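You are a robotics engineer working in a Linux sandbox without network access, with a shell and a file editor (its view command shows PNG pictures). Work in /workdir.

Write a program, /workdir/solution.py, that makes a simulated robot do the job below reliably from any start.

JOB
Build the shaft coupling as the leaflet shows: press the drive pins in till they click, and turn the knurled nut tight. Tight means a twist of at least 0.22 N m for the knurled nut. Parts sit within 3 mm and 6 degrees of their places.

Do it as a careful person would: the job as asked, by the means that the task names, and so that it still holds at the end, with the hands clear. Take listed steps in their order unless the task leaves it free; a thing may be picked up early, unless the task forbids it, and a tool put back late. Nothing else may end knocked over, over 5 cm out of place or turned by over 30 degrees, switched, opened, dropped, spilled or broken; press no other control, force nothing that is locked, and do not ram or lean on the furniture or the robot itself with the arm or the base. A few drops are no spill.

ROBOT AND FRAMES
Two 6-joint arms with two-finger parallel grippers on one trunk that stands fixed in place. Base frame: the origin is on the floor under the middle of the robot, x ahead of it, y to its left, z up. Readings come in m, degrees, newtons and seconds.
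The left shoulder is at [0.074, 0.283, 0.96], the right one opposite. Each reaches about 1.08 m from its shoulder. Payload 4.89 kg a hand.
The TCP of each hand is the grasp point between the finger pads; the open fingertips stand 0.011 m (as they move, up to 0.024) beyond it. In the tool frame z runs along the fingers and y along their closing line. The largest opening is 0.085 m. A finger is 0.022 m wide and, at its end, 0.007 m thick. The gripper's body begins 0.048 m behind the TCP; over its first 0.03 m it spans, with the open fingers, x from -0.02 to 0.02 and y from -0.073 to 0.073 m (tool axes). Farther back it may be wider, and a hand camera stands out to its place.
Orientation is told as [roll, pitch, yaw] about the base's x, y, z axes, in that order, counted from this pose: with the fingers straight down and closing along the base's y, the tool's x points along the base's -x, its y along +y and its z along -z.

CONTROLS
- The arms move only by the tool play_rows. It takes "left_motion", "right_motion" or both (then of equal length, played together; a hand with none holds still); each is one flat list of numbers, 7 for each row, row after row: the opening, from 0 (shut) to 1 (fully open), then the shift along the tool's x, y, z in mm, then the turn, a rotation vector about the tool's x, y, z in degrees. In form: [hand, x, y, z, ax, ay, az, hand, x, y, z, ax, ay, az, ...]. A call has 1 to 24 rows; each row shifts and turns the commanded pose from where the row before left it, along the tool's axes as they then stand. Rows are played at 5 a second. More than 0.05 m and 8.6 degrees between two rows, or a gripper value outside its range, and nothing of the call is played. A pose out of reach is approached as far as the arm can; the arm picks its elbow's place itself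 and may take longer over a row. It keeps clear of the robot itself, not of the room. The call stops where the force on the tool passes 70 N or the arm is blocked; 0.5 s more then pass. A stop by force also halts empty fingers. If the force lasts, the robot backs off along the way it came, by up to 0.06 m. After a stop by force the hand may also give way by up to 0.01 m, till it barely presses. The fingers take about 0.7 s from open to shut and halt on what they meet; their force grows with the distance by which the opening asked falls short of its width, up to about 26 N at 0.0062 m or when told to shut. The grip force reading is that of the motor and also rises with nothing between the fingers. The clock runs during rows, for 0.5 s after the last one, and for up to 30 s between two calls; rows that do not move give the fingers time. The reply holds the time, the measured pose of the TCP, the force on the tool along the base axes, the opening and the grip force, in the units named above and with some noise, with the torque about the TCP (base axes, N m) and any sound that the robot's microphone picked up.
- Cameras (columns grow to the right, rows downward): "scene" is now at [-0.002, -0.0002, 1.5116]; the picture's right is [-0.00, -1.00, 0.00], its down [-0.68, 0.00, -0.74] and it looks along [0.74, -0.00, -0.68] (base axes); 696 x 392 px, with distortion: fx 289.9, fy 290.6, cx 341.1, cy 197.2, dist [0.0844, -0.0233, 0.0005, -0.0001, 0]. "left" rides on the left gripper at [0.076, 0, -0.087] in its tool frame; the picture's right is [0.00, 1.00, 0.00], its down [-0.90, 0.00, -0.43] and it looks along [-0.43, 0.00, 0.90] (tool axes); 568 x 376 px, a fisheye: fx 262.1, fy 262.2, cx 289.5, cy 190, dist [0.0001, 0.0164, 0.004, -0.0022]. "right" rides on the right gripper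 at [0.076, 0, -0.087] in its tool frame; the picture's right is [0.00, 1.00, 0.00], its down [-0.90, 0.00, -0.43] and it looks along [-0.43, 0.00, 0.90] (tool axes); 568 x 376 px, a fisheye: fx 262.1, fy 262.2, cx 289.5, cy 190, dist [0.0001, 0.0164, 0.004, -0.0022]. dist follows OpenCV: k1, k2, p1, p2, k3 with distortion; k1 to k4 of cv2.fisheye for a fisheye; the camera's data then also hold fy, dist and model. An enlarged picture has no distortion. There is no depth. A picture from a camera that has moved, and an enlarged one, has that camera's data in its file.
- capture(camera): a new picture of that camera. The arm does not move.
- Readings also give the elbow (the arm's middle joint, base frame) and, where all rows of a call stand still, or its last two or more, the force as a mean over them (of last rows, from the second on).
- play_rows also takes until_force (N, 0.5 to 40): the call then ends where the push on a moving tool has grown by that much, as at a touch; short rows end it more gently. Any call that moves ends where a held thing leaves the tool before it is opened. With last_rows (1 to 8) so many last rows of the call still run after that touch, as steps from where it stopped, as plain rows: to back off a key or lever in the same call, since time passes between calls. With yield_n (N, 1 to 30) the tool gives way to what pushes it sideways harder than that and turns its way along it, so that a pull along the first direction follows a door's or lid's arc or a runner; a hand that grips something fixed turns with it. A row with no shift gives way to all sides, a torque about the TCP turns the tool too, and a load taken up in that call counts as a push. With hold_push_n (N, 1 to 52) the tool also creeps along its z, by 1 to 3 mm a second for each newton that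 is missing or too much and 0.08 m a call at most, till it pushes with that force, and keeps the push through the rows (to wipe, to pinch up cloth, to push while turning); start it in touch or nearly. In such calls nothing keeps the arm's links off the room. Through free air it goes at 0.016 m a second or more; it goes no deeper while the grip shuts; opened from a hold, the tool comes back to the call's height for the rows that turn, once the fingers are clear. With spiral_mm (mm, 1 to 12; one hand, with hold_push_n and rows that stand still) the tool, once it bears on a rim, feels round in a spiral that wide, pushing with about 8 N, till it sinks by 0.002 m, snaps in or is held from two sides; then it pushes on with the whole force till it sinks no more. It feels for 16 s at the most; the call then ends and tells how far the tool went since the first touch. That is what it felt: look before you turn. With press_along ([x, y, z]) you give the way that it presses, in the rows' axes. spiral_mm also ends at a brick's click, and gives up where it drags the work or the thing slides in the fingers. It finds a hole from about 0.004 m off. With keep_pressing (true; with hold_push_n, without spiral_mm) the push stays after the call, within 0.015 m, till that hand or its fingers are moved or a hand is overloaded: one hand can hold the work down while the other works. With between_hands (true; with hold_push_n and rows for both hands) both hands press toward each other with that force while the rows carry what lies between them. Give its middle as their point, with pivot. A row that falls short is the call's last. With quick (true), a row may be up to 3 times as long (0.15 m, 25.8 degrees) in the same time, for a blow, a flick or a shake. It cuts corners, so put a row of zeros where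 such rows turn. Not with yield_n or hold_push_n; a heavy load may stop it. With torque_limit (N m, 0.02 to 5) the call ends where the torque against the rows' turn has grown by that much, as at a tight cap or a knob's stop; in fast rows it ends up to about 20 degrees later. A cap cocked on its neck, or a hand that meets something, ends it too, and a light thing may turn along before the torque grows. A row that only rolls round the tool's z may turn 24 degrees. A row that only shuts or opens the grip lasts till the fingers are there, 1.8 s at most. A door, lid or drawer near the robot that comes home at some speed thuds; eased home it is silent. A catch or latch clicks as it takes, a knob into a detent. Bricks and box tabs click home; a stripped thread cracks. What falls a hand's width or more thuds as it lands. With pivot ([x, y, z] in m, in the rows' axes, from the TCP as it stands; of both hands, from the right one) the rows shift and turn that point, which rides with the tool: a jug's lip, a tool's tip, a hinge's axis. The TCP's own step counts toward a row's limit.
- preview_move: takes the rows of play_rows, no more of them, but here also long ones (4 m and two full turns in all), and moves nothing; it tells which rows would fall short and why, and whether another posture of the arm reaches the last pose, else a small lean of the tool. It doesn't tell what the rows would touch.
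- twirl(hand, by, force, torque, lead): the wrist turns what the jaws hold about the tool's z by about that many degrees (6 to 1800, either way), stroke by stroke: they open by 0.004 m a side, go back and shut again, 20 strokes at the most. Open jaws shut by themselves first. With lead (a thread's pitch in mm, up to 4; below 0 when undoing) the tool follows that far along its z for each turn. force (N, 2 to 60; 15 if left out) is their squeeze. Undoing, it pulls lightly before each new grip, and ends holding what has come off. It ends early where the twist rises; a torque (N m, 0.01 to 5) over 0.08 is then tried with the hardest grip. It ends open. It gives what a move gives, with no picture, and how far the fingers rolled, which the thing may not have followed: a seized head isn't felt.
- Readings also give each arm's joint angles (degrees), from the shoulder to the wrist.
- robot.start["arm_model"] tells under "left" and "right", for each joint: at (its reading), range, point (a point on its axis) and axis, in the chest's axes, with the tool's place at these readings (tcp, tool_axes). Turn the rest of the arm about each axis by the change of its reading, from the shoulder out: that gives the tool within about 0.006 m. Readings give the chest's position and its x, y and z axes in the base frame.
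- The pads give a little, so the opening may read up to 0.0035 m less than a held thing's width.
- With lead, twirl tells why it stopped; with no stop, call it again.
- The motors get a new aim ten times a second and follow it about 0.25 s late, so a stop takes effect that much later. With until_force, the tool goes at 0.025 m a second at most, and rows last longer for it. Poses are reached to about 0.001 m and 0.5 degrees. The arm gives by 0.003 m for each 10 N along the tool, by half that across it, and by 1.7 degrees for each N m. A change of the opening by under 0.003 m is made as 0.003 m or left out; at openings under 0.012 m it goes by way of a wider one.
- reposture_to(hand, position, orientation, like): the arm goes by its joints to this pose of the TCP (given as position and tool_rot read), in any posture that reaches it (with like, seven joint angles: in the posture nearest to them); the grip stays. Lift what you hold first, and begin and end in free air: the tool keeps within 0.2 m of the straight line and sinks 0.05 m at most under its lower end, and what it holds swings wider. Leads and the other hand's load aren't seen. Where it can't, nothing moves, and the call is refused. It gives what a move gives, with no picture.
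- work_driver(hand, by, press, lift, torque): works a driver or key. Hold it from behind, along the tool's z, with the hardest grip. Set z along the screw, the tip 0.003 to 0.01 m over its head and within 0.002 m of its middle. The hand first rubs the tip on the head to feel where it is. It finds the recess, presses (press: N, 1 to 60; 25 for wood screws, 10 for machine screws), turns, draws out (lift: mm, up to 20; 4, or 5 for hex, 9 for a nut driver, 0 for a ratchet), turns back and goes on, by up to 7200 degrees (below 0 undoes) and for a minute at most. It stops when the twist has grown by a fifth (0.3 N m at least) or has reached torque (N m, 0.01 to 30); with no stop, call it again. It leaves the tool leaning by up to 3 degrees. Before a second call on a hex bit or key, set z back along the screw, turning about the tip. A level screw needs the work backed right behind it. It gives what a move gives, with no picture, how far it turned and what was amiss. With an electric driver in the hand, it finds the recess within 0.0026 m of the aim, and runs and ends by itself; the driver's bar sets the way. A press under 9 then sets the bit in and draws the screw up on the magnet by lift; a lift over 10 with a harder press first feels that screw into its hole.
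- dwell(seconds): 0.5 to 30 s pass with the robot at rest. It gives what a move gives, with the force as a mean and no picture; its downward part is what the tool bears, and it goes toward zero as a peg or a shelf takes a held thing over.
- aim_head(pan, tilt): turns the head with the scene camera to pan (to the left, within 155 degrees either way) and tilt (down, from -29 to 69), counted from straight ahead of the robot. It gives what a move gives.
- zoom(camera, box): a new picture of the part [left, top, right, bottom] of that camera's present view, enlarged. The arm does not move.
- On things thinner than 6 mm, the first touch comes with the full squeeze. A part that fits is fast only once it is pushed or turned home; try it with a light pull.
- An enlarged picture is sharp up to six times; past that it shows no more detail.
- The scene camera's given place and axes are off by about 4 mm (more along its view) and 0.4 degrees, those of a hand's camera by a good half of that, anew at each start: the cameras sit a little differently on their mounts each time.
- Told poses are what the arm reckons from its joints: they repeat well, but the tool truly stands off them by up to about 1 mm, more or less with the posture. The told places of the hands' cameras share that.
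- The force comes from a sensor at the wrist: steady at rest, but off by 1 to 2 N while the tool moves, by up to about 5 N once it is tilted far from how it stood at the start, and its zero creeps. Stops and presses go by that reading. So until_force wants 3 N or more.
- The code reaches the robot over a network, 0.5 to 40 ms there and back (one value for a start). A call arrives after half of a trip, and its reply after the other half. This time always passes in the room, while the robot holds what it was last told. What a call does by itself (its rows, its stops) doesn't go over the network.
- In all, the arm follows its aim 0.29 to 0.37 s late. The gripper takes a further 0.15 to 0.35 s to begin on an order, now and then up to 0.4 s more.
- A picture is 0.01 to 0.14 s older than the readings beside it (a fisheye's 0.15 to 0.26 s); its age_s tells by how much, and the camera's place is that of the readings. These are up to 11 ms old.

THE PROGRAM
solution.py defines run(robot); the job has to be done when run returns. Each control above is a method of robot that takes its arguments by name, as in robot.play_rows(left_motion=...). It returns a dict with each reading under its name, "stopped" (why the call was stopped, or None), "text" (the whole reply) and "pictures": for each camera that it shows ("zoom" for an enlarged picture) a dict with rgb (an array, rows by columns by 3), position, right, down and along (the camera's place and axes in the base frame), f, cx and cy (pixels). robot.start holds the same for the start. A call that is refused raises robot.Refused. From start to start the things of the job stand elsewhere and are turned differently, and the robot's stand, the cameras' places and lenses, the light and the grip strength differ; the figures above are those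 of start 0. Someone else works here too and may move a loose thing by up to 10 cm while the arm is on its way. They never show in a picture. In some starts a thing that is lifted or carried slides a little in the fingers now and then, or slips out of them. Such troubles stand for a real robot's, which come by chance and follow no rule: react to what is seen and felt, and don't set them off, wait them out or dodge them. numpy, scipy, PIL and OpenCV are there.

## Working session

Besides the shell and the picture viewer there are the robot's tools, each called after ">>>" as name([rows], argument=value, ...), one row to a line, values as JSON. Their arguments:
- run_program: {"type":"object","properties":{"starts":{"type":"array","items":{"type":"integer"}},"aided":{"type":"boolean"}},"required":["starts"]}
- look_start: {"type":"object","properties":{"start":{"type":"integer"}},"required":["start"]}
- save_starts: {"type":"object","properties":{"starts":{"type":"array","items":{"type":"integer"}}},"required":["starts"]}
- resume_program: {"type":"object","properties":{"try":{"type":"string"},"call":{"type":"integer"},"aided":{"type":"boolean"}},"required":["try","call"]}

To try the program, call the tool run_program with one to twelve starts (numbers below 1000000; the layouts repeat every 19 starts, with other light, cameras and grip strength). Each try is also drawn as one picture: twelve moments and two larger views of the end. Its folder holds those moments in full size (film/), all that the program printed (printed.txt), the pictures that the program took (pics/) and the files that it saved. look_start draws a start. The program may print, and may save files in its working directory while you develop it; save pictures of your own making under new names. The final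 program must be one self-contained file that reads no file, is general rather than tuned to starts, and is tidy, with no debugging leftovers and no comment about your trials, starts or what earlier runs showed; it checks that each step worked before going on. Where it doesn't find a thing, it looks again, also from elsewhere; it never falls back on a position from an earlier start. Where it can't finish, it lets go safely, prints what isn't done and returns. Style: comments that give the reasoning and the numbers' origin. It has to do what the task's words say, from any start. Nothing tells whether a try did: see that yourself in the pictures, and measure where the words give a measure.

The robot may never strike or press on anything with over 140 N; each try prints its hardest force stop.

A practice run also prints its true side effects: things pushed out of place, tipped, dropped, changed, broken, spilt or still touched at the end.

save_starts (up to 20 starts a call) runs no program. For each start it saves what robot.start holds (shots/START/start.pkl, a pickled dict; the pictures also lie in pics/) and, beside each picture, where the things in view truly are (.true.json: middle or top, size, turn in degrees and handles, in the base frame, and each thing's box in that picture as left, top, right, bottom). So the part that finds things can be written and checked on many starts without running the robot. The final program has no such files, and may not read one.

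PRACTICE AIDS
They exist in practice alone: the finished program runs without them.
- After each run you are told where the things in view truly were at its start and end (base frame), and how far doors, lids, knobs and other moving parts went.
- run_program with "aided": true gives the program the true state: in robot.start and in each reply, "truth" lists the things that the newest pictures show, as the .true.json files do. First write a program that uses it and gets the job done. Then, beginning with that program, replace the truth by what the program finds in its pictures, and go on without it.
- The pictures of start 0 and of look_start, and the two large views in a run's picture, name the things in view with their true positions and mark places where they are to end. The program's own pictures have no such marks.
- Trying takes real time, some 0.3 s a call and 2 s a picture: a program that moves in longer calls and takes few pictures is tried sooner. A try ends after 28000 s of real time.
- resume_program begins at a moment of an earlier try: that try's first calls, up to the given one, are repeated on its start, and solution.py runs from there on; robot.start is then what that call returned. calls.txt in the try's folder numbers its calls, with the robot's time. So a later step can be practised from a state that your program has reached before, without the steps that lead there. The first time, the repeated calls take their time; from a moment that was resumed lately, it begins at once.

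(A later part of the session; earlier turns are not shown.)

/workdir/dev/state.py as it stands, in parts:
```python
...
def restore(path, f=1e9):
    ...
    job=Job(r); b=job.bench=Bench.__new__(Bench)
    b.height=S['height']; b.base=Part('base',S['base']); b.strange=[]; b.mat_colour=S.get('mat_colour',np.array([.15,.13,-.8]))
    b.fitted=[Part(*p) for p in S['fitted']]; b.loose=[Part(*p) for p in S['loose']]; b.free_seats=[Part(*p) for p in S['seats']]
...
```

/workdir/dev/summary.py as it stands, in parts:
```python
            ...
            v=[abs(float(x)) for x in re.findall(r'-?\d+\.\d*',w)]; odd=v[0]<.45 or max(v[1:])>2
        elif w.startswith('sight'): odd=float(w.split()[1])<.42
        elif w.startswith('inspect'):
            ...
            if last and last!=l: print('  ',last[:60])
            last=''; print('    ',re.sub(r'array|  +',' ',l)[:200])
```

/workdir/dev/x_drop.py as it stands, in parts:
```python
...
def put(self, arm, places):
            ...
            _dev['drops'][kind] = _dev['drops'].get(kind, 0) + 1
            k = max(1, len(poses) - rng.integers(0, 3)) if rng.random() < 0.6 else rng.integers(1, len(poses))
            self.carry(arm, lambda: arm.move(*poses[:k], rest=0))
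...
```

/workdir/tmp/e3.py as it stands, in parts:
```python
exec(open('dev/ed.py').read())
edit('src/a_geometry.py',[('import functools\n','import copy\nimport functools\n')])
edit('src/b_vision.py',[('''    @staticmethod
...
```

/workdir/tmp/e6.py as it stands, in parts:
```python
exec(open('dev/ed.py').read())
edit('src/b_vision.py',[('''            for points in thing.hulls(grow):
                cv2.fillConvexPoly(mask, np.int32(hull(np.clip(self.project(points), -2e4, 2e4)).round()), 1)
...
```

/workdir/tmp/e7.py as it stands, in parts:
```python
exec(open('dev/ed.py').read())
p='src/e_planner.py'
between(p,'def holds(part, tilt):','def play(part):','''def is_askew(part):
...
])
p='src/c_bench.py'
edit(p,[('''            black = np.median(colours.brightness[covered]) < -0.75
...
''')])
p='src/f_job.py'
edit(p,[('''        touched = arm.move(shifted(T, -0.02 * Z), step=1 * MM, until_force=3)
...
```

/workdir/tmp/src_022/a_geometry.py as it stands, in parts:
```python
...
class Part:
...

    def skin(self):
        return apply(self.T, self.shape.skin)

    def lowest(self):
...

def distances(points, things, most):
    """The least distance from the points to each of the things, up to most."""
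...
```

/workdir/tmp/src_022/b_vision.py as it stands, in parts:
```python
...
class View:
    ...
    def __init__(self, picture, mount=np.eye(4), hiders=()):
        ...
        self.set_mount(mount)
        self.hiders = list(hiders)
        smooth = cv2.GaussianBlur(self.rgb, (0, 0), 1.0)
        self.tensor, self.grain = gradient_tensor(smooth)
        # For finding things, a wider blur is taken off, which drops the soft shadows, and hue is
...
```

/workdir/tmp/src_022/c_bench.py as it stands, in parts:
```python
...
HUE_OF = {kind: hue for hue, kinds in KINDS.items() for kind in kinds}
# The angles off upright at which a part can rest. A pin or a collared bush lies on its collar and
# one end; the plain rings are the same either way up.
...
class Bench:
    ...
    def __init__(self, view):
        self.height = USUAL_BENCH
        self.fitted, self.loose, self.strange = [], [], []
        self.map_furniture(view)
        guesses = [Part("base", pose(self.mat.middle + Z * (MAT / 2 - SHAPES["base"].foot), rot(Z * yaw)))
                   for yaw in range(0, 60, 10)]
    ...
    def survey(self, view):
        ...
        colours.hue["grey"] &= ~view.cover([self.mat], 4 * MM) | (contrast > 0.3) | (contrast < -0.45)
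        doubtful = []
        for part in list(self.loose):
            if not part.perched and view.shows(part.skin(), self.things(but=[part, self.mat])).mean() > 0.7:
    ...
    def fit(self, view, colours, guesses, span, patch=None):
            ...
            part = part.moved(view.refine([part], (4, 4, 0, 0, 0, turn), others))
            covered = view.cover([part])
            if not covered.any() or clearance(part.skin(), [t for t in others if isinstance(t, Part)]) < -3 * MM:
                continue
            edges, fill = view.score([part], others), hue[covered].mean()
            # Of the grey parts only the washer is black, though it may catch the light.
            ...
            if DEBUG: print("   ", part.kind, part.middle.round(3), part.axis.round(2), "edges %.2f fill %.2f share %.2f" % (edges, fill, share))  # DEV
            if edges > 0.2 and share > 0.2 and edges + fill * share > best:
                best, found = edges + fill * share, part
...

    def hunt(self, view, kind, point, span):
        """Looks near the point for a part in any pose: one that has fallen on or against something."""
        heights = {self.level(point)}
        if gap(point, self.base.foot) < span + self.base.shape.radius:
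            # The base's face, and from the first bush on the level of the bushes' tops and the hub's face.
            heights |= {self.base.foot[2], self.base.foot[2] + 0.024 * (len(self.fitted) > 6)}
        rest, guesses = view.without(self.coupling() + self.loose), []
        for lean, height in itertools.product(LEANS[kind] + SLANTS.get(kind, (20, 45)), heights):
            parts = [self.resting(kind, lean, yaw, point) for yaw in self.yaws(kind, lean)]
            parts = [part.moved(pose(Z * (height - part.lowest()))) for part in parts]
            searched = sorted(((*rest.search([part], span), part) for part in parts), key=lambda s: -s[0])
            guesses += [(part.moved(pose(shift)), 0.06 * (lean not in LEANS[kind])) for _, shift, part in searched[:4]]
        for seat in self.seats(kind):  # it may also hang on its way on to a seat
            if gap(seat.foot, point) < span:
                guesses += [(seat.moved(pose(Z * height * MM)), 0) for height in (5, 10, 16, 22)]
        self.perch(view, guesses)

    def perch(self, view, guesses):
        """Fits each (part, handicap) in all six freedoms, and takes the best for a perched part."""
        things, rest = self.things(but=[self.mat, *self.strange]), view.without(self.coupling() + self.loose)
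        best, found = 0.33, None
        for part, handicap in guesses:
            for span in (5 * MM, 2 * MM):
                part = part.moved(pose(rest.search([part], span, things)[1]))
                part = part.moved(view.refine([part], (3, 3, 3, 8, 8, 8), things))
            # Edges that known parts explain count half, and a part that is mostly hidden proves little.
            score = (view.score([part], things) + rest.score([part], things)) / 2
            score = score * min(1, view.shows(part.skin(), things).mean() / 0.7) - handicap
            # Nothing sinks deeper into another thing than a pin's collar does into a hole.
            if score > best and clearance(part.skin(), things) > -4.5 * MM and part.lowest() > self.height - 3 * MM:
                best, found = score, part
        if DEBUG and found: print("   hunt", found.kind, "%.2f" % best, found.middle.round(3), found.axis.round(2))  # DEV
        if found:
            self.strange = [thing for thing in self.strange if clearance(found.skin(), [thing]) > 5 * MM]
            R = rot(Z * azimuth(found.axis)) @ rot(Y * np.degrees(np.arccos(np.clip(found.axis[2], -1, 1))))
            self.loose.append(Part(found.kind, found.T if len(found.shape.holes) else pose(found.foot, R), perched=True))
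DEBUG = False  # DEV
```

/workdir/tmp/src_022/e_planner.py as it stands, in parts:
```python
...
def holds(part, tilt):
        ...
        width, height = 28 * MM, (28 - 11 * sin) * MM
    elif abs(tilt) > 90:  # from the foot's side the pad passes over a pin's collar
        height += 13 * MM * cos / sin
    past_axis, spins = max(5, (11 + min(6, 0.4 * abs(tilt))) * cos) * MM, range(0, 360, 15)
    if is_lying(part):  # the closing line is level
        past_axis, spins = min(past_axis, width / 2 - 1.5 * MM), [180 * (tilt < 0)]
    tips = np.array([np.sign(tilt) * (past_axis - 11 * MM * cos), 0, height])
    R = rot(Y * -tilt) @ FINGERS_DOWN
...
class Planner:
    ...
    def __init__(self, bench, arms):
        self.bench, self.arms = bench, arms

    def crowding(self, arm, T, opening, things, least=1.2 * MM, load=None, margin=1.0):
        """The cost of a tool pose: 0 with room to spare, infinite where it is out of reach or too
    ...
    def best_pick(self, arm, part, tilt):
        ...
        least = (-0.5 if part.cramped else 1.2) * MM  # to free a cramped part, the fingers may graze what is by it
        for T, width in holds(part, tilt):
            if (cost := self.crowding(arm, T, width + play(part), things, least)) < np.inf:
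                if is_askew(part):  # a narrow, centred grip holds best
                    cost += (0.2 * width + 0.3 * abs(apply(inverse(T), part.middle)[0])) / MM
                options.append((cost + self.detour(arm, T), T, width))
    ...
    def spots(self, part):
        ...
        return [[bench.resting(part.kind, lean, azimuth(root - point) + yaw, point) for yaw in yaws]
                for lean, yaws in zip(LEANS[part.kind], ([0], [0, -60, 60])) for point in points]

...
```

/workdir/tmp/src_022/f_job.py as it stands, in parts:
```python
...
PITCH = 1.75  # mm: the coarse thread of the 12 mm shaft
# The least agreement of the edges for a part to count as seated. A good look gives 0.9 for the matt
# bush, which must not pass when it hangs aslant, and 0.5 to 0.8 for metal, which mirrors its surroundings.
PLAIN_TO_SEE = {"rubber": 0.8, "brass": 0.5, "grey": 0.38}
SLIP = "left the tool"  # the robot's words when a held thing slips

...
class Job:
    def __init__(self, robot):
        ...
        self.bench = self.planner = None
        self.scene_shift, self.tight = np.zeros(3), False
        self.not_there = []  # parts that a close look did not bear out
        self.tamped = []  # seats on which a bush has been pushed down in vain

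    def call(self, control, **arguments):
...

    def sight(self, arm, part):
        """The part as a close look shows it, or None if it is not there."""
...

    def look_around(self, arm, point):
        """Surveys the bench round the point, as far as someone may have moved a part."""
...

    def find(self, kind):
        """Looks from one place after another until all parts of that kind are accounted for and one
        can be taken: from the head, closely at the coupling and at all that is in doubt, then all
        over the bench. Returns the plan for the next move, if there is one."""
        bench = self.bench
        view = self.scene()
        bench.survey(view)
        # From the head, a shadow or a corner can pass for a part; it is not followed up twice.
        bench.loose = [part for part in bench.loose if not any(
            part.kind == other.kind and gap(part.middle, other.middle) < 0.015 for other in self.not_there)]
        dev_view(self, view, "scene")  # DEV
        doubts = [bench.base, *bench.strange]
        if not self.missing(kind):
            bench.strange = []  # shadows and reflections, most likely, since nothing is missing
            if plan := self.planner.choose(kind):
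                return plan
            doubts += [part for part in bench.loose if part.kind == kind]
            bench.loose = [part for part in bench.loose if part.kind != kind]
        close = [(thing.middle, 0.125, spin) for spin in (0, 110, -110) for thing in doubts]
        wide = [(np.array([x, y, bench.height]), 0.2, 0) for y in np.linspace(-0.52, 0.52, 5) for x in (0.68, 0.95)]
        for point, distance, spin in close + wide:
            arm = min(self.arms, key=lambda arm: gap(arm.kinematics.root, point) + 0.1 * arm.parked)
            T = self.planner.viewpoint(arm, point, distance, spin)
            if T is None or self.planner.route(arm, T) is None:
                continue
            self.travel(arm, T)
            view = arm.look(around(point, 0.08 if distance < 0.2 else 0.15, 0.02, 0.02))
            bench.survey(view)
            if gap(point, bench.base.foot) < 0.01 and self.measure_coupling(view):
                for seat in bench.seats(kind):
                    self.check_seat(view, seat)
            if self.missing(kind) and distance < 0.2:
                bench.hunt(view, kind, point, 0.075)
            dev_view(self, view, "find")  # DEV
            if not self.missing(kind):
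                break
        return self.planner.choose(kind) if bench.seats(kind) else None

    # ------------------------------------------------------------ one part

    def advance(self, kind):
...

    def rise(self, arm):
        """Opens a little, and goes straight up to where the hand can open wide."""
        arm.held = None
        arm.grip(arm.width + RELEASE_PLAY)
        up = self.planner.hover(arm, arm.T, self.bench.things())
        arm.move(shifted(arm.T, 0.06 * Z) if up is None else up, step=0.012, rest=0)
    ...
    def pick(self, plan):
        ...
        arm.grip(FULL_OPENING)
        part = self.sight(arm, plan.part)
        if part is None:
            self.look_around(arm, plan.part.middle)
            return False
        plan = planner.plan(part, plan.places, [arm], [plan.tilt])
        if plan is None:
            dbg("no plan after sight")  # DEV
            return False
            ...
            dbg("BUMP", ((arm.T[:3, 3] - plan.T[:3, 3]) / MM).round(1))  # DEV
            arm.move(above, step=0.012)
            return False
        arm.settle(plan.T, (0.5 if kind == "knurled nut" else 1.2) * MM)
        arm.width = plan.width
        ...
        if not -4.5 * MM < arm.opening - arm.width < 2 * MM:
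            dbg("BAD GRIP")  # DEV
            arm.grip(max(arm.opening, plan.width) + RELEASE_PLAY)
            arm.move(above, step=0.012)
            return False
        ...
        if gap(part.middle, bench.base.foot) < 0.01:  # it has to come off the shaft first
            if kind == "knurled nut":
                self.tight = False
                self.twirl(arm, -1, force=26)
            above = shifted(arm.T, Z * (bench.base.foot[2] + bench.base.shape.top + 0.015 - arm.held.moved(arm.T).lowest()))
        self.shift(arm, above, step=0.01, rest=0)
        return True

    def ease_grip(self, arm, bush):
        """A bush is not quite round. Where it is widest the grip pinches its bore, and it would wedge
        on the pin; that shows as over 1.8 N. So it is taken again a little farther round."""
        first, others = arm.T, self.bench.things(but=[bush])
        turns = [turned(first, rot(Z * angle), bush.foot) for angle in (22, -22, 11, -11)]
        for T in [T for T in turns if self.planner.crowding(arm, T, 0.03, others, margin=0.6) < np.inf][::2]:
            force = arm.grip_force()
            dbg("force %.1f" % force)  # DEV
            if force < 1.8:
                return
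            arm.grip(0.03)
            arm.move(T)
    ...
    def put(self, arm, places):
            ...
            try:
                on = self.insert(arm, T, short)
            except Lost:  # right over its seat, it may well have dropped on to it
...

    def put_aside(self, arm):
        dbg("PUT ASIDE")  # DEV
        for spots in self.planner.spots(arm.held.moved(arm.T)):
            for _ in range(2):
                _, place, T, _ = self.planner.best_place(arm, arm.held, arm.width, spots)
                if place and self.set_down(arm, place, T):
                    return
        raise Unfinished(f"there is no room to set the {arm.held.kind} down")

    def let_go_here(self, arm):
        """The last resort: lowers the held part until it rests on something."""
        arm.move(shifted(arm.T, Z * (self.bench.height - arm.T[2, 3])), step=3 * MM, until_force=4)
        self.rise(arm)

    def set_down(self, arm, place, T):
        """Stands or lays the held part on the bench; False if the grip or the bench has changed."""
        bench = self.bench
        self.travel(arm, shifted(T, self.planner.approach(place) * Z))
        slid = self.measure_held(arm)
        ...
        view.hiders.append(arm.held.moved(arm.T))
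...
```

```bash
cd /workdir && cat > tmp/e9.py <<'E'
import sys; sys.path.insert(0,'dev')
from ed import *
edit('src/b_vision.py', [("""        self.hiders = list(hiders)
""","""        self.hiders = list(hiders)
        self.hue = None  # masks by name, once a survey has judged the colours
""")])
edit('src/c_bench.py', [
("""# The angles off upright""","""# How well a part's edges agree with a close look, at the least. Matt rubber and brass mostly give
# 0.8 to 0.9; steel, which mirrors its surroundings, 0.5 to 0.8.
SURE = {"rubber": 0.65, "brass": 0.6, "grey": 0.45}
# The angles off upright"""),
("""        self.fitted, self.loose, self.strange = [], [], []
""","""        self.fitted, self.loose, self.strange = [], [], []
        self.not_there = []  # parts that a close look did not bear out
"""),
("""        doubtful = []
""","""        view.hue, doubtful = colours.hue, []
"""),
("""            covered = view.cover([part])
            if not covered.any() or clearance(part.skin(), [t for t in others if isinstance(t, Part)]) < -3 * MM:
                continue
""","""            beside = [other for other in others if isinstance(other, Part)]
            before = [other for other in beside if view.pixel_size(other.middle) < view.pixel_size(part.middle)]
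            covered = view.cover([part]) & ~view.cover(before)
            if not covered.any() or clearance(part.skin(), beside) < -3 * MM:
                continue
"""),
("if edges > 0.2 and share > 0.2 and","if edges > SURE[HUE_OF[kind]] - 0.25 and share > 0.2 and"),
])
between('src/c_bench.py','    def hunt(','DEBUG = False', '''    def hunt(self, view, kind, point, span):
        """Looks near the point for a part in any pose: one that has fallen on or against something."""
        rest, guesses = view.without(self.coupling() + self.loose), []
        tint = np.float32(view.hue[HUE_OF[kind]]) if view.hue and HUE_OF[kind] != "grey" else None

        def likeliest(parts, span, handicap):
            searched = sorted(((*rest.search([part], span, tint=tint), part) for part in parts), key=lambda s: -s[0])
            guesses.extend((part.moved(pose(shift)), handicap) for _, shift, part in searched[:4])

        heights = {self.level(point)}
        if gap(point, self.base.foot) < span + self.base.shape.radius:
            # The base's face, and from the first bush on the level of the bushes' tops and the hub's face.
            heights |= {self.base.foot[2], self.base.foot[2] + 0.024 * (len(self.fitted) > 6)}
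        for lean, height in itertools.product(LEANS[kind] + SLANTS.get(kind, (20, 45)), heights):
            parts = [self.resting(kind, lean, yaw, point) for yaw in self.yaws(kind, lean)]
            parts = [part.moved(pose(Z * (height - part.lowest()))) for part in parts]
            likeliest(parts, span, 0.06 * (lean not in LEANS[kind]))
        # It may also hang on its way on to a seat, upright or aslant.
        slants = [np.eye(3)] + [rot(lean * heading(yaw)) for lean in (12, 28, 48) for yaw in range(0, 360, 45)]
        for seat in self.seats(kind):
            if gap(seat.foot, point) < span:
                likeliest([seat.moved(shifted(turned(np.eye(4), R, seat.middle), height * Z)) for R in slants
                           for height in np.arange(3 * MM, STEPS[kind].entry + 9 * MM, 6 * MM)], 5 * MM, 0)
        self.perch(view, guesses)

    def perch(self, view, guesses):
        """Fits each (part, handicap) in all six freedoms, and takes the best for a perched part."""
        things, rest = self.things(but=[self.mat, *self.strange]), view.without(self.coupling() + self.loose)
        best, found = 0.33, None
        for part, handicap in guesses:
            for span in (5 * MM, 2 * MM):
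                part = part.moved(pose(rest.search([part], span, things)[1]))
                part = part.moved(view.refine([part], (3, 3, 3, 8, 8, 8), things))
                if len(part.shape.holes):
                    spun = [Part(part.kind, part.T @ pose(R=rot(Z * angle))) for angle in range(0, 60, 4)]
                    part = max(spun, key=lambda other: view.score([other], things))
            # Edges that known parts explain count half, and a part that is mostly hidden proves little.
            score = (view.score([part], things) + rest.score([part], things)) / 2
            score *= min(1, view.shows(part.skin(), things).mean() / 0.7)
            if view.hue and HUE_OF[part.kind] != "grey" and score > best:  # steel takes on any hue
                score *= min(1, view.hue[HUE_OF[part.kind]][view.cover([part])].mean() / 0.45)
            score -= handicap + 0.12 * sum(part.is_like(other) for other in self.not_there)
            # Nothing sinks deeper into another thing than a pin's collar does into a hole.
            around = [thing for thing in things if not is_threaded_on(part, thing)]
            if score > best and clearance(part.skin(), around) > -4.5 * MM and part.lowest() > self.height - 3 * MM:
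                best, found = score, part
        if DEBUG and found: print("   hunt", found.kind, "%.2f" % best, found.middle.round(3), found.axis.round(2))  # DEV
        if found:
            self.strange = [thing for thing in self.strange if clearance(found.skin(), [thing]) > 5 * MM]
            R = rot(Z * azimuth(found.axis)) @ rot(Y * np.degrees(np.arccos(np.clip(found.axis[2], -1, 1))))
            self.loose.append(Part(found.kind, found.T if len(found.shape.holes) else pose(found.foot, R), perched=True))
''')
edit('src/a_geometry.py', [("""    def skin(self):
        return apply(self.T, self.shape.skin)
""","""    def is_like(self, other):
        return self.kind == other.kind and gap(self.middle, other.middle) < 0.012 and abs(self.axis @ other.axis) > 0.95

    def skin(self):
        return apply(self.T, self.shape.skin)
"""),
("""def distances(points, things, most):""",'''def is_threaded_on(part, thing):
    """Whether the part has entered the thing's bore or one of its holes, which distance() takes for solid."""
    if not isinstance(thing, Part) or part.axis @ thing.axis < 0.9:
        return False
    holes = [HOLE_CIRCLE * heading(60 * k) for k in range(6) if len(thing.shape.holes)]
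    return any(gap(part.foot, mouth) < 4 * MM for mouth in apply(thing.T, np.array([np.zeros(3), *holes])))


def distances(points, things, most):''')])
E
python3 tmp/e9.py && sed -i 's/b.strange=\[\];/b.strange=[]; b.not_there=[];/' dev/state.py && cat dev/load.py dev/resume.py && cat > dev/t_hunt2.py <<'E'
exec(open('/workdir/dev/state.py').read())
import sys
def dbg(*a): pass
for path,kind in [a.split(':') for a in sys.argv[1:]]:
    job,v=restore('runs/'+path+'.pkl'); kind=[k for k in NEEDED if kind in k][0]; b=job.bench
    b.loose=[p for p in b.loose if not p.perched and (p.kind!=kind or gap(p.middle,b.base.foot)>.15)]
    t=time.time(); b.survey(v); print(path,'survey',[(p.middle.round(3),p.axis.round(2),round(v.score([p],b.things(but=[p,b.mat])),2)) for p in b.loose if p.kind==kind and gap(p.middle,b.base.foot)<.15],'%.1fs'%(time.time()-t))
    DEBUG=True; t=time.time(); b.hunt(v,kind,b.base.foot,0.075); DEBUG=False
    print('      truth',[(np.round(x['centre'],3),x.get('tilt')) for x in job.S['truth'] or [] if x['name']==kind and gap(x['centre'],b.base.foot)<.12 and (NEEDED[kind]==1 or not any(gap(x['centre'],f.middle)<.003 and abs(x['centre'][2]-f.middle[2])<.004 for f in b.fitted))],'%.1fs'%(time.time()-t))
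E
./build.sh dev/debug.py; nproc; for a in 022_start217/s0558_find:coll 022_start217/s0560_find:coll 022_start217/s0597_find:coll 022_start217/s0419_find:spacer 022_start218/s0594_find:hub 022_start220/s0438_find:rubber 022_start220/s0282_find:rubber 022_start216/s0345_find:rubber 022_start213/s0396_find:rubber 022_start217/s0173_find:pin 022_start218/s0129_find:pin 022_start217/s0332_find:rubber; do echo $a; done | OMP_NUM_THREADS=1 xargs -P 4 -n 1 python3 dev/t_hunt2.py | sed 's/array//g'
```

```text
import glob,pickle,sys
sys.path.insert(0,'/workdir')
exec(''.join(open(f).read() for f in sorted(glob.glob('/workdir/src/[a-z]_*.py'))))
from mont import mont


def run(robot):
    import glob
    folder, call = RESUME
    S = pickle.load(open(glob.glob('/workdir/runs/%s/s%04d_*.pkl' % (folder, call))[0], 'rb'))
    first = pickle.load(open('/workdir/runs/%s/start.pkl' % folder, 'rb'))
    now = dict(robot.start); robot.start = first
    pickle.dump(first, open('start.pkl', 'wb'))
    job = Job(robot); job.reading.update(now); _dev['calls'] = call
    b = job.bench = Bench.__new__(Bench)
    b.height = S['height']; b.base = Part('base', S['base']); b.strange = []; b.mat_colour = S.get('mat_colour', np.array([.15, .13, -.8]))
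    b.fitted = [Part(*p) for p in S['fitted']]; b.loose = [Part(*p) for p in S['loose']]; b.free_seats = [Part(*p) for p in S['seats']]
    b.free_seats = [s for s in b.free_seats if not any(p.kind == s.kind and gap(p.foot, s.foot) < .01 for p in b.fitted)]
    for k, (T, h) in S['boxes'].items(): setattr(b, k, Box(T, h))
    for a, m, p in zip(job.arms, S['mounts'], S['parked']): a.mount = m; a.parked = p; a.asked = FULL_OPENING
    job.scene_shift = S['shift']; job.planner = Planner(b, job.arms)
    job.set_up = lambda: None
    job.run()
2
022_start217/s0419_find survey [] 1.3s
   hunt spacer ring 0.76 [0.78  0.099 0.812] [-0.01 -0.37  0.93]
      truth [(([0.78 , 0.098, 0.813]), 21)] 33.3s
022_start217/s0597_find survey [] 0.2s
   hunt collared bush 0.65 [0.78  0.102 0.822] [0.04 0.14 0.99]
      truth [(([0.781, 0.102, 0.824]), 8)] 48.2s
022_start217/s0558_find survey [] 0.2s
   hunt collared bush 0.55 [0.782 0.103 0.822] [-0.04  0.12  0.99]
      truth [(([0.781, 0.102, 0.824]), 8)] 50.3s
022_start217/s0560_find survey [] 0.1s
   hunt collared bush 0.71 [0.78  0.103 0.823] [0.03 0.12 0.99]
      truth [(([0.781, 0.102, 0.824]), 8)] 55.5s
022_start220/s0438_find survey [(([0.895, 0.073, 0.754]), ([0., 0., 1.]), 0.74)] 0.2s
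   hunt rubber bush 0.67 [0.868 0.081 0.799] [0.22 0.19 0.96]
      truth [(([0.87 , 0.08 , 0.795]), 17)] 41.8s
022_start216/s0345_find survey [(([ 0.85 , -0.078,  0.756]), ([-0.66, -0.75,  0.  ]), 0.48)] 2.5s
   hunt rubber bush 0.58 [ 0.825 -0.078  0.793] [ 0.57 -0.42  0.71]
      truth [(([ 0.825, -0.077,  0.793]), 45)] 42.6s
022_start220/s0282_find survey [(([0.686, 0.094, 0.75 ]), ([0., 0., 1.]), 0.94), (([0.898, 0.072, 0.754]), ([0., 0., 1.]), 0.67)] 0.4s
   hunt rubber bush 0.67 [0.87  0.081 0.798] [0.34 0.15 0.93]
      truth [(([0.872, 0.08 , 0.795]), 22)] 51.3s
022_start217/s0173_find survey [] 0.2s
   hunt drive pin 0.60 [0.818 0.123 0.779] [0.   0.02 1.  ]
      truth [(([0.818, 0.122, 0.78 ]), 1)] 19.9s
022_start218/s0594_find survey [] 1.4s
   hunt hub flange 0.57 [ 0.796 -0.061  0.799] [ 0.27 -0.66  0.7 ]
      truth [(([ 0.796, -0.06 ,  0.801]), 46)] 92.5s
022_start218/s0129_find survey [(([0.838, 0.127, 0.759]), ([0., 0., 1.]), 0.48)] 3.2s
      truth [(([ 0.774, -0.074,  0.76 ]), 52)] 23.2s
022_start213/s0396_find survey [] 0.8s
   hunt rubber bush 0.44 [0.739 0.024 0.797] [-0.03 -0.15  0.99]
      truth [(([ 0.798, -0.016,  0.772]), 90)] 38.0s
022_start217/s0332_find survey [] 0.6s
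   hunt rubber bush 0.83 [0.745 0.122 0.787] [ 0.27 -0.04  0.96]
      truth [(([0.744, 0.121, 0.794]), 15)] 20.1s
```

```bash
cd /workdir && sed -n '/^\[332 /,/^\[339 /p' runs/022_start217/log.txt | cut -c1-160; cat > tmp/e10.py <<'E'
import sys; sys.path.insert(0,'dev')
from ed import *
edit('src/c_bench.py', [
("        best, found = 0.33, None\n        for part, handicap in guesses:","        best, found = SURE[HUE_OF[guesses[0][0].kind]] - 0.13, None\n        for part, handicap in guesses:"),
("""            around = [thing for thing in things if not is_threaded_on(part, thing)]
            if score > best and clearance(part.skin(), around)""","""            solid = [thing for thing in things if not is_threaded_on(part, thing)]
            if score > best and clearance(part.skin(), solid)"""),
("""    def hunt(self,""",'''    def recognise(self, view, part):
        """A known part as a close view shows it, or None. Where its known pose fits poorly, all
        resting poses are tried, and then any pose."""
        sure = SURE[HUE_OF[part.kind]]
        best, found, something = sure - 0.23, None, part.perched
        self.survey(view)
        for attempt in ("known", "resting", "any"):
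            if attempt == "known" and part.perched:
                self.loose.remove(part)
                self.perch(view, [(part.moved(pose(dz * MM * Z)), 0) for dz in (0, -4, 4)])
            elif attempt == "resting":
                self.survey(view)
            elif attempt == "any" and something:
                self.hunt(view, part.kind, part.middle, 0.02)
            near = [other for other in self.loose if other.kind == part.kind and gap(other.middle, part.middle) < 0.03]
            if near:
                other, something = min(near, key=lambda other: gap(other.middle, part.middle)), True
                self.loose.remove(other)
                things, turn = self.things(but=[self.mat]), 3 * (is_lying(other) or len(other.shape.holes) > 0)
                other = other.moved(view.refine([other], (1, 1, 0.5, 0, 0, turn), things))
                # With six freedoms to fit, a perched part scores a little higher than it deserves.
                if (score := view.score([other], things) - 0.08 * (other.perched and not part.perched)) > best:
                    best, found = score, other
                dbg("sight", attempt, "%.2f" % score, other.middle.round(3), other.axis.round(2))  # DEV
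            if best > sure:
                break
        (self.loose if found else self.not_there).append(found or part)
        return found

    def hunt(self,'''),
])
edit('src/e_planner.py', [
("""    elif abs(tilt) > 90:  # from the foot's side the pad passes over a pin's collar
""","""    elif abs(tilt) > 90 and part.axis[2] < -0.7:  # a ring that stands on its top
        height = part.shape.top - height
    elif abs(tilt) > 90:  # from the foot's side the pad passes over a pin's collar
"""),
("""    if is_lying(part):  # the closing line is level
        past_axis, spins = min(past_axis, width / 2 - 1.5 * MM), [180 * (tilt < 0)]
""","""    if abs(part.axis[2]) < 0.97:  # the fingers come straight down, so their closing line has to be level
        spins = azimuth(np.cross(Z, part.axis) @ part.T[:3, :3]) + np.array([-90, 90])
    if is_lying(part):
        past_axis, spins = min(past_axis, width / 2 - 1.5 * MM), [spins[int(tilt < 0)]]
"""),
("""        self.bench, self.arms = bench, arms
""","""        self.bench, self.arms = bench, arms
        self.failed = []  # tool poses at which a grip came to nothing
"""),
("""        for T, width in holds(part, tilt):
            if (cost""","""        for T, width in holds(part, tilt):
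            if any(np.abs((T - other) / [0.2, 0.2, 0.2, 4 * MM]).max() < 1 for other in self.failed):
                continue
            if (cost"""),
("([0], [0, -60, 60])","([0], [0, -60, 60, -100, 100])"),
])
edit('src/f_job.py', [
("""# The least agreement of the edges for a part to count as seated. A good look gives 0.9 for the matt
# bush, which must not pass when it hangs aslant, and 0.5 to 0.8 for metal, which mirrors its surroundings.
PLAIN_TO_SEE = {"rubber": 0.8, "brass": 0.5, "grey": 0.38}
""","""# The least agreement of the edges for a part to count as seated. The bush must not pass when it hangs
# aslant; seated metal shows less than loose metal, for the parts round it hide it and mirror in it.
PLAIN_TO_SEE = {"rubber": 0.8, "brass": 0.5, "grey": 0.38}
# How a fingertip pushes a part home: from how far over its seated top to how far under, and the force.
# A pin snaps in at under 20 N, for which the arm gives by 6 mm; a wedged bush only has to be set straight.
TAMPS = {"drive pin": (0.016, 0.01, 25), "rubber bush": (0.028, 0, 9)}
"""),
("""        self.scene_shift, self.tight = np.zeros(3), False
        self.not_there = []  # parts that a close look did not bear out
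        self.tamped = []  # seats on which a bush has been pushed down in vain
""","""        self.scene_shift = np.zeros(3)
        self.fast = set()  # the seats whose pin has been pressed in, or whose nut has been turned tight
        self.tamped = set()  # the seats whose part has been pushed down since it was put there
        self.twirls = 14  # calls left for the nut: enough to turn it on, off and on again
"""),
("""            if kind == "knurled nut":
                self.tight = False
                self.twirl""","""            if kind == "knurled nut":
                self.twirl"""),
("""            arm.move(above, step=0.012)
            return False
        arm.settle""","""            planner.failed.append(plan.T)
            arm.move(above, step=0.012)
            return False
        arm.settle"""),
("""            dbg("BAD GRIP")  # DEV
""","""            dbg("BAD GRIP")  # DEV
            planner.failed.append(plan.T)
"""),
("""        part = self.sight(arm, plan.part)
        if part is None:
            self.look_around(arm, plan.part.middle)
            return False
""","""        view = arm.look(around(plan.part.middle, 0.035 + 0.75 * plan.part.shape.radius, 0.01, 0.01))
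        part = bench.recognise(view, plan.part)
        dev_view(self, view, "sight")  # DEV
        dbg(*(["not there"] if part is None else ["seen", ((part.middle - plan.part.middle) / MM).round(1), dev_truth(self, part)]))  # DEV
        if part is None:
            self.look_around(arm, plan.part.middle)
            return False
        part.cramped = part.perched or plan.part.cramped and not plan.part.perched
"""),
("""        plan = planner.plan(part, plan.places, [arm], [plan.tilt])
        if plan is None:
""","""        plan = planner.plan(part, plan.places, [arm], [plan.tilt])
        if plan is None or self.hanging_on(part):
"""),
("""                on = self.insert(arm, T, short)""","""                on = self.insert(arm, place, T, short)"""),
("""    def insert(self, arm, T, short):""","""    def insert(self, arm, seat, T, short):"""),
])
between('src/f_job.py','    def sight(self','    def look_around','')
between('src/f_job.py','    def find(self, kind)','    def rise(self','''    def find(self, kind):
        """Looks from one place after another, and yields whenever that may be enough: when all parts
        of that kind are accounted for. It looks from the head, closely at the coupling and at all that
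        is in doubt, then all over the bench."""
        bench = self.bench
        if not self.missing(kind):
            yield
        view = self.scene()
        bench.survey(view)
        # From the head, a shadow or a corner can pass for a part; it is not followed up twice.
        bench.loose = [part for part in bench.loose if not any(map(part.is_like, bench.not_there))]
        dev_view(self, view, "scene")  # DEV
        doubts = [bench.base, *bench.strange]
        if not self.missing(kind):
            bench.strange = []  # shadows and reflections, most likely, since nothing is missing
            yield
            doubts += [part for part in bench.loose if part.kind == kind]
            bench.loose = [part for part in bench.loose if part.kind != kind]
        close = [(thing.middle, 0.125, spin) for spin in (0, 110, -110) for thing in doubts]
        wide = [(np.array([x, y, bench.height]), 0.2, 0) for y in np.linspace(-0.52, 0.52, 5) for x in (0.68, 0.95)]
        for point, distance, spin in close + wide:
            arm = min(self.arms, key=lambda arm: gap(arm.kinematics.root, point) + 0.1 * arm.parked)
            T = self.planner.viewpoint(arm, point, distance, spin)
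            if T is None or self.planner.route(arm, T) is None:
                continue
            self.travel(arm, T)
            view = arm.look(around(point, 0.08 if distance < 0.2 else 0.15, 0.02, 0.02))
            bench.survey(view)
            if gap(point, bench.base.foot) < 0.01 and self.measure_coupling(view):
                # What seems to stand behind the coupling may as well hang on it.
                bench.loose = [part for part in bench.loose if part.kind != kind or part.perched
                               or not bench.base.hides(part.skin(), view.eye).any()]
                for seat in bench.seats(kind):
                    self.check_seat(view, seat)
            if self.missing(kind) and distance < 0.2:
                bench.hunt(view, kind, point, 0.075)
            dev_view(self, view, "find")  # DEV
            if not self.missing(kind):
                yield
                if distance > 0.125:
                    break
                bench.loose = [part for part in bench.loose if part.kind != kind or not part.perched]
        yield

    # ------------------------------------------------------------ one part

    def advance(self, kind):
        """Makes one move toward getting another part of that kind on to its seat."""
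        for _ in self.find(kind):
            if not self.bench.seats(kind):
                return
            for part in self.bench.loose:
                if seat := self.hanging_on(part):
                    self.bench.loose.remove(part)
                    self.tamp(seat)
                    return
            if plan := self.planner.choose(kind):
                break
        else:
            raise Unfinished(f"no {kind} is to be seen where a hand can take it")
        dbg("==", kind, plan.arm.hand, "tilt", plan.tilt, "cost %.1f" % plan.cost, plan.part.middle.round(3), "" if plan.places[0] in self.bench.free_seats else "SPOT %s" % plan.places[0].foot.round(3))  # DEV
        try:
            if self.pick(plan):
                self.put(plan.arm, plan.places)
        except Lost:
            dbg("LOST at", plan.arm.T[:3, 3].round(3))  # DEV
            self.rise(plan.arm)
            self.call("dwell", seconds=3)  # a part that fell may still be rolling
            self.look_around(plan.arm, np.array([*plan.arm.T[:2, 3], self.bench.height]))

    def hanging_on(self, part):
        """The seat that a pin or a bush has entered, if a push may yet bring it home."""
        if part.kind in TAMPS and part.perched and part.axis[2] > 0.9:
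            return next((seat for seat in self.bench.seats(part.kind)
                         if gap(part.middle, seat.foot) < 8 * MM and seat not in self.tamped), None)
        return None

''')
between('src/f_job.py','    def put_aside(self','    def set_down(self','''    def put_aside(self, arm):
        """Sets the held part down on a free spot: upright or lying if the grip allows, else as it hangs."""
        dbg("PUT ASIDE")  # DEV
        spots = self.planner.spots(arm.held.moved(arm.T))
        for places in spots:
            for _ in range(2):
                _, place, T, _ = self.planner.best_place(arm, arm.held, arm.width, places)
                if place and self.set_down(arm, place, T):
                    return
        T = self.planner.touch(arm, [places[0].middle for places in spots[:4]])
        if T is None:
            raise Unfinished(f"there is no room to set the {arm.held.kind} down")
        self.travel(arm, shifted(T, 0.06 * Z))
        self.let_go_here(arm)

    def let_go_here(self, arm):
        """Lowers the held part until it rests on something, and lets go."""
        arm.move(shifted(arm.T, Z * (self.bench.height - arm.T[2, 3])), step=2 * MM, until_force=4)
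        part = arm.held.moved(arm.T)
        lean = min((*LEANS[part.kind], 180), key=lambda lean: abs(np.cos(np.radians(lean)) - part.axis[2]))
        self.bench.loose.append(self.bench.resting(part.kind, lean, azimuth(part.axis), part.middle))
        self.rise(arm)

''')
between('src/f_job.py','''        if kind == "knurled nut":
            self.tighten''','    def press(self','''        if kind == "knurled nut":
            if left() < entry / 2:  # its faces look alike, but upside down it slides over the thread
                arm.held.T = arm.held.T @ pose(arm.held.shape.top * Z, rot(180 * X))
                return False
            self.tighten(arm, seat)
            return True
        on_rim = left() > entry - (1 if kind == "drive pin" else 3) * MM
        if kind == "drive pin":
            self.press(arm, 22, on_rim)  # it snaps in at under 20 N
            if "snap" not in self.heard and not on_rim and left() > entry - 3 * MM:
                self.press(arm, 22, True)
            if "snap" in self.heard:
                self.fast.add(seat)
        elif stopped and on_rim:
            self.press(arm, 10, True)
        return seat in self.fast or left() < entry - 3 * MM

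''')
between('src/f_job.py','    def press(self','    def inspect(self','''    def press(self, arm, push, feel):
        """Pushes the held part straight down; with feel, it first feels round for its way in."""
        z0 = arm.T[2, 3]  # DEV
        options = dict(hold_push_n=push, press_along=[float(v) for v in -Z @ arm.T[:3, :3]])
        self.carry(arm, lambda: arm.play([np.zeros(6)] * 8, **options, **({"spiral_mm": 3} if feel else {})))
        dbg("pressed", push, feel, "%.1f" % ((arm.T[2, 3] - z0) / MM), arm.force, self.heard)  # DEV

    def twirl(self, arm, way, **options):
        """Turns the nut until the robot has a reason to stop, and returns that. A call lasts a minute,
        some three turns; the thread takes seven."""
        for _ in range(5):
            self.twirls -= 1
            if self.twirls < 0:
                raise Unfinished("the nut does not come tight")
            stopped = self.call("twirl", hand=arm.hand, by=way * 1080, lead=way * PITCH, **options)["stopped"]
            dbg("twirl", self.reading["fingers rolled"], stopped)  # DEV
            if stopped:
                return stopped
        return ""

    def tighten(self, arm, seat):
        held, arm.held = arm.held, None  # the thread holds it now, and each call ends with the jaws open
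        for _ in range(2):
            stopped = self.twirl(arm, 1, force=20, torque=TIGHT)
            if "torque asked" in stopped:
                self.fast.add(seat)
            if seat in self.fast or not stopped:
                break
        arm.width = arm.opening - RELEASE_PLAY

    def release(self, arm, seat):
        """Lets go of a part on its seat, and sees that it is home. For a pin, its click is proof enough."""
        self.rise(arm)
        self.tamped.discard(seat)
        if not self.inspect(arm, seat) and seat.kind in TAMPS:
            self.tamp(seat)

    def tamp(self, seat):
        """Pushes a pin that has not clicked, or a bush that hangs on its pin, home with the shut fingertips."""
        dbg("TAMP")  # DEV
        self.tamped.add(seat)
        top, self.heard = seat.foot + seat.shape.top * Z, ""
        for arm in sorted(self.arms, key=lambda arm: arm.parked):
            if self.planner.touch(arm, [top]) is not None:
                height = self.poke(arm, [top], *TAMPS[seat.kind])
                # Its click may have gone unheard, but a pin that stops a push at full depth is in.
                if seat.kind == "drive pin" and height and height - top[2] < (9 if "snap" in self.heard else 1.2) * MM:
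                    self.fast.add(seat)
                self.inspect(arm, seat)
                return

''')
between('src/f_job.py','    def inspect(self','def run(robot)','''    def inspect(self, arm, seat):
        """Whether the seat has its part. For a pin, having been pressed in is proof enough."""
        view = arm.look(np.vstack([seat.skin(), around(self.bench.base.foot, 0.05, 0, 0.02), around(seat.foot, 0.02)]))
        self.measure_coupling(view, hiders=[seat])
        self.check_seat(view, seat)
        if seat.kind == "drive pin" and seat in self.fast and seat in self.bench.free_seats:
            self.bench.fit_in(seat, seat)
        dev_view(self, view, "inspect")  # DEV
        return seat not in self.bench.free_seats

    def check_seat(self, view, seat):
        """Counts a part as fitted if it is seen home on that seat, and, if it is a pin or the nut, is fast."""
        coupling, entry = self.bench.coupling(), STEPS[seat.kind].entry
        part = seat.moved(pose(Z * entry / 2))
        part = part.moved(pose(view.search([part], entry / 2 + 2 * MM, coupling, ways=(Z, 0.02 * X))[1]))
        part = part.moved(view.refine([part], (0.3, 0.3, 2, 0, 0, len(part.shape.holes)), coupling))
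        score, high = view.score([part], coupling), part.foot[2] - seat.foot[2]
        dbg("inspect", "%.2f" % score, ((part.foot - seat.foot) / MM).round(1))  # DEV
        # The job allows 3 mm, and a part that has stuck on its way is off by far more.
        home = score > PLAIN_TO_SEE[HUE_OF[seat.kind]] and abs(high) < 2.5 * MM
        if home and (seat in self.fast or seat.kind not in ("drive pin", "knurled nut")):
            self.bench.fit_in(part.moved(pose(-high * Z)), seat)


''')
edit('src/f_job.py', [('''"""Lets go of a part on its seat, and sees that it is home. For a pin, its click is proof enough."""''','''"""Lets go of a part on its seat, and sees that it is home."""'''),
("        held, arm.held = arm.held, None  #","        arm.held = None  #")])
E
python3 tmp/e10.py && ./build.sh dev/debug.py && python3 -m pyflakes solution.py 2>&1 | head; sed -i 's/b.strange = \[\];/b.strange = []; b.not_there = [];/' dev/resume.py; cat dev/t_plan.py | head -60
```

```text
[332 526s] coupling 0.80 [-0.49 -0.04  0.03] [0.   0.   0.09]
[332 526s] inspect 0.64 [ 0.3 -0.  20.3]
[332 526s] inspect 0.11 [ 0.   0.1 -3. ]
[332 526s] find [0, 2, 1, 1, 1, 1, 1] [('rubber bush', array([0.744, 0.122, 0.796]), array([ 0.24, -0.05,  0.97]))] strange []
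[332 526s] TAMP
[336 540s] touch True 18.1 [-2.8 -0.7  1.8] 0.0
[339 543s] coupling 0.80 [ 0.14 -0.22 -0.12] [ 0.  0. -0.]
python3.13: No module named pyflakes
exec(open('dev/load.py').read()); exec(open('dev/debug.py').read())
import json
class R: pass
def setup(n):
    D=pickle.load(open(f'runs/009_start{n}/survey.pkl','rb'))
    r=R(); r.start=D['start']; job=Job(r); v=View(stitch(D['tiles'][0],D['tiles'][1:],1300)); b=job.bench=Bench(v); b.survey(v)
    job.planner=Planner(b,job.arms)
    for a in job.arms: a.parked=True
    return job
def simulate(job):
    b,P=job.bench,job.planner; out=[]; worst=0
    def setT(arm,T):
        job.reading[arm.hand+'_position']=T[:3,3]; job.reading[arm.hand+'_tool_rot']=Rotation.from_matrix(T[:3,:3]@FINGERS_DOWN.T).as_euler('xyz',degrees=True)
        job.reading[arm.hand+'_joint angles']=arm.kinematics.solve(T)[0]
    def go(arm,T):
        if P.route(arm,T) is None: out.append('NOROUTE')
        setT(arm,T)
    parks=[pose([0.42, 0.56 * a.kinematics.side, 1.0], FINGERS_DOWN) for a in job.arms]
    for a,T in zip(job.arms,parks): setT(a,T)
    for kind in NEEDED:
        k=0
        while b.seats(kind):
            t0=time.time(); p=P.choose(kind); worst=max(worst,time.time()-t0); k+=1
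            if p is None or k>12: out.append('FAIL '+kind); return out,worst
            arm=p.arm
            for a,T in zip(job.arms,parks):
                if a is not arm and not a.parked: go(a,T); a.parked=True
            arm.parked=False; job.reading[arm.hand+'_gripper_width']=.085
            go(arm,P.hover(arm,p.T,b.things(but=[p.part]))); b.loose.remove(p.part); arm.held=p.part.moved(inverse(p.T)); job.reading[arm.hand+'_gripper_width']=STEPS[kind].width
            c,place,T,short=P.best_place(arm,arm.held,p.width,p.places)
            go(arm,shifted(T,P.approach(place)*Z)); arm.held=None; setT(arm,P.hover(arm,T,b.things()+[place])); job.reading[arm.hand+'_gripper_width']=.085
            seat=place in b.free_seats
            if seat: b.free_seats.remove(place); b.fitted.append(place)
            else: b.loose.append(place)
            out.append('%s%s%d%s%s(%.1f)'%(kind.split()[-1][:3] if kind!='collared bush' else 'col',arm.hand[0].upper(),p.tilt,'' if seat else '>SPOT','+%d'%(short*1e3) if short else '',p.cost))
    return out,worst
if __name__=='__main__':
  for n in [int(a) for a in sys.argv[1:]] or (1,3,5,6,10,12,13,15,17,18):
    out,w=simulate(setup(n)); print(n,'%.0fs'%w,' '.join(out),flush=True)
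```

```bash
cd /workdir && cat > tmp/e11.py <<'E'
import sys; sys.path.insert(0,'dev')
from ed import *
edit('src/f_job.py', [
("""                if seat.kind == "drive pin" and height and height - top[2] < (9 if "snap" in self.heard else 1.2) * MM:
""","""                if seat.kind == "drive pin" and ("snap" in self.heard or height and abs(height - top[2]) < 1.2 * MM):
"""),
("""        for _ in range(2):
            stopped = self.twirl(arm, 1,""","""        self.fast.discard(seat)
        for _ in range(2):
            stopped = self.twirl(arm, 1,"""),
("""                    self.let_go_here(arm)
        self.park()""","""                    self.let_go_here(arm)
            elif self.planner and not arm.parked:
                arm.width = arm.opening
                self.rise(arm)
        self.park()"""),
("""        arm.grip(arm.width + RELEASE_PLAY)
        up =""","""        arm.grip(min(arm.width + RELEASE_PLAY, FULL_OPENING))
        up ="""),
])
E
python3 tmp/e11.py; ./build.sh dev/debug.py; cat > dev/t_flip.py <<'E'
__name__='x'; exec(open('dev/t_plan.py').read())
for n in [int(a) for a in sys.argv[1:]]:
    job=setup(n); b=job.bench
    nut=[p for p in b.loose if p.kind=='knurled nut'][0]
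    b.fitted=[s for s in b.free_seats if s.kind!='knurled nut']; b.free_seats=b.seats('knurled nut'); b.loose=[]
    spot=job.planner.spots(b.free_seats[0])[0][0]
    b.loose=[b.resting('knurled nut',180,0,spot.middle)]
    out,w=simulate(job); print(n,'%.0fs'%w,' '.join(out),flush=True)
E
(python3 dev/t_flip.py 1 3 6 &  python3 dev/t_survey.py 2>&1 | cut -c1-170 | grep -v "^[0-9]"; wait)
```

```text
1 1s nutL125>SPOT(11.9) nutL30>SPOT(3.8) nutL0(0.7)
3 1s nutR125>SPOT(11.9) nutR30>SPOT(3.8) nutR0(0.7)
6 1s nutL125>SPOT(11.9) nutL30>SPOT(3.8) nutL0(1.5)
  counts ok strange [] err mean [-14.7   6.8   0. ] max dev [3.4 4.5 0.5]
  counts ok strange [] err mean [1.3 1.6 0. ] max dev [2.1 3.2 0.5]
  counts ok strange [] err mean [ 0.2 -9.6  0. ] max dev [2.  3.7 0.5]
  WRONG {'name': 'drive pin', 'centre': [0.956, 0.194, 0.76], 'size': [0.016, 0.016, 0.04], 'yaw': 170.0, 'tilt': 0, 'foot_top_z': [0.74, 0.78]} [0.912 0.264 0.76 ] 0.0
  COUNTS {'rubber bush': 6, 'collared bush': 1, 'spacer ring': 1, 'hub flange': 1, 'knurled nut': 1, 'thick washer': 1, 'drive pin': 5} strange [] err mean [-2.5  2.7  0.
  counts ok strange [] err mean [5.3 6.6 0. ] max dev [0.9 2.3 0.5]
  counts ok strange [] err mean [-0.2  0.4  0. ] max dev [1.9 2.2 0.5]
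  counts ok strange [] err mean [-11.1  -3.5   0. ] max dev [3.9 5.4 0.5]
  counts ok strange [] err mean [0.4 1.8 0. ] max dev [4.8 5.1 0.5]
  counts ok strange [] err mean [-5.1  0.6  0.1] max dev [3.  4.1 0.5]
  counts ok strange [] err mean [1.4 0.1 0.1] max dev [1.8 4.3 0.5]
  counts ok strange [] err mean [ 4.9 -1.9  0.1] max dev [3.1 1.4 0.5]
  counts ok strange [] err mean [0.4 1.6 0.1] max dev [3.5 3.  0.5]
  counts ok strange [] err mean [-2.2 -0.7  0. ] max dev [2.7 3.3 0.5]
  counts ok strange [] err mean [-0.3 -1.8  0. ] max dev [2.6 5.3 0.5]
  counts ok strange [] err mean [ 1.1 -2.5  0. ] max dev [3.1 1.4 0.5]
  counts ok strange [] err mean [-0. -2.  0.] max dev [3.7 2.9 0.5]
  counts ok strange [] err mean [ 5.  -1.7  0. ] max dev [6.9 5.1 0.5]
  counts ok strange [] err mean [ 2.  -1.1  0. ] max dev [5.6 4.7 0.5]
  counts ok strange [] err mean [ 4.9 -6.2  0.1] max dev [5.7 1.5 0.5]
  counts ok strange [] err mean [ 1.1 -1.4  0.1] max dev [4.6 2.3 0.5]
```

```bash
cd /workdir && python3 dev/t_survey.py 3 2>&1 | cut -c1-150 | tail -32 | grep -n "pin\|COUNT\|counts" | head -20; python3 dev/t_survey.py 3 5 | cut -c1-100
```

```text
7:    drive pin [0.78  0.095 0.748] [ 0.11  0.99 -0.09] edges 0.34 fill 0.74 share 0.94
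8:    drive pin [0.783 0.09  0.748] [-0.05 -0.99 -0.09] edges 0.31 fill 0.70 share 0.88
9:    drive pin [0.779 0.093 0.748] [-0.35 -0.93 -0.09] edges 0.22 fill 0.65 share 0.84
12:    drive pin [0.912 0.264 0.76 ] [0. 0. 1.] edges 0.45 fill 0.72 share 1.00
19:    drive pin [0.932 0.26  0.748] [-0.99  0.08 -0.09] edges 0.33 fill 0.66 share 0.95
20:    drive pin [0.933 0.261 0.748] [-0.97  0.22 -0.09] edges 0.35 fill 0.63 share 0.90
21:    drive pin [0.924 0.262 0.748] [ 1.   -0.02 -0.09] edges 0.34 fill 0.73 share 0.95
26:    drive pin [ 0.928 -0.021  0.76 ] [0. 0. 1.] edges 0.46 fill 0.68 share 1.00
27:    drive pin [0.912 0.019 0.748] [ 0.99  0.08 -0.09] edges 0.32 fill 0.65 share 1.00
29:    drive pin [0.955 0.203 0.76 ] [0. 0. 1.] edges 0.12 fill 0.98 share 1.00
30:    drive pin [0.779 0.092 0.748] [ 0.13  0.99 -0.09] edges 0.31 fill 0.73 share 1.00
31:  WRONG {'name': 'drive pin', 'centre': [0.956, 0.194, 0.76], 'size': [0.016, 0.016, 0.04], 'yaw': 170.0, 'tilt': 0, 'foot_top_z': [0.74, 0.78]} [0.91
32:  COUNTS {'rubber bush': 6, 'collared bush': 1, 'spacer ring': 1, 'hub flange': 1, 'knurled nut': 1, 'thick washer': 1, 'drive pin': 5} strange [] err
3 t 0.8 1.9 base [ 0.78  -0.06   0.762] 30.0 0.55 mat [202. 178.   4.] [-0.001 -0.    -0.02 ] rack [
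  counts ok strange [] err mean [ 0.2 -9.6  0. ] max dev [2.  3.7 0.5]
  WRONG {'name': 'drive pin', 'centre': [0.956, 0.194, 0.76], 'size': [0.016, 0.016, 0.04], 'yaw': 1
  COUNTS {'rubber bush': 6, 'collared bush': 1, 'spacer ring': 1, 'hub flange': 1, 'knurled nut': 1,
5 t 0.8 1.0 base [0.785 0.057 0.762] -29.9 0.59 mat [200. 177.   4.] [-0.    0.   -0.02] rack [134. 
  counts ok strange [] err mean [5.3 6.6 0. ] max dev [0.9 2.3 0.5]
  counts ok strange [] err mean [-0.2  0.4  0. ] max dev [1.9 2.2 0.5]
```

```bash
cd /workdir && python3 - <<'E'
s=open('dev/x_drop.py').read()
s=s.replace("if rng.random() < 0.6 else","if rng.random() < 0.5 else")
s+='''
_advance = Job.advance
def advance(self, kind):
    if kind == 'knurled nut' and 'flip' not in _dev:
        _dev['flip'] = _dev['rng'].random() < 0.3
        for p in self.bench.loose:
            if _dev['flip'] and p.kind == kind:
                dbg('INJECT FLIP'); p.T = self.bench.resting(kind, 180, 0, p.middle).T; _dev['drops'][kind] = 1
    return _advance(self, kind)
Job.advance = advance
'''
open('dev/x_drop.py','w').write(s)
s=open('dev/summary.py').read()
s=s.replace("elif w.startswith('sight'): odd=float(w.split()[1])<.42","elif w.startswith('sight'): odd=float(w.split()[2])<.45 or 'known' not in w\n        elif w.startswith('seen'): odd=max([abs(float(x)) for x in re.findall(r'-?\\d+\\.\\d*',w.split('err')[-1])])>4 and 'err' in w")
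s=s.replace("print('    ',re.sub(r'array|  +',' ',l)[:200])","print('    ',re.sub(r'array|  +',' ',l).replace('the commanded pose is now the measured one','')[:150])")
s=s.replace("        if odd:\n","        if 'stopped in row 1 ' in w or w.startswith(('around','scene')) and '[] strange' in w or w.startswith('inspect') and float(w.split()[1])<.35: odd=False\n        if odd:\n")
open('dev/summary.py','w').write(s)
E
./build.sh dev/debug.py dev/x_drop.py
```

```text
(no output)
```

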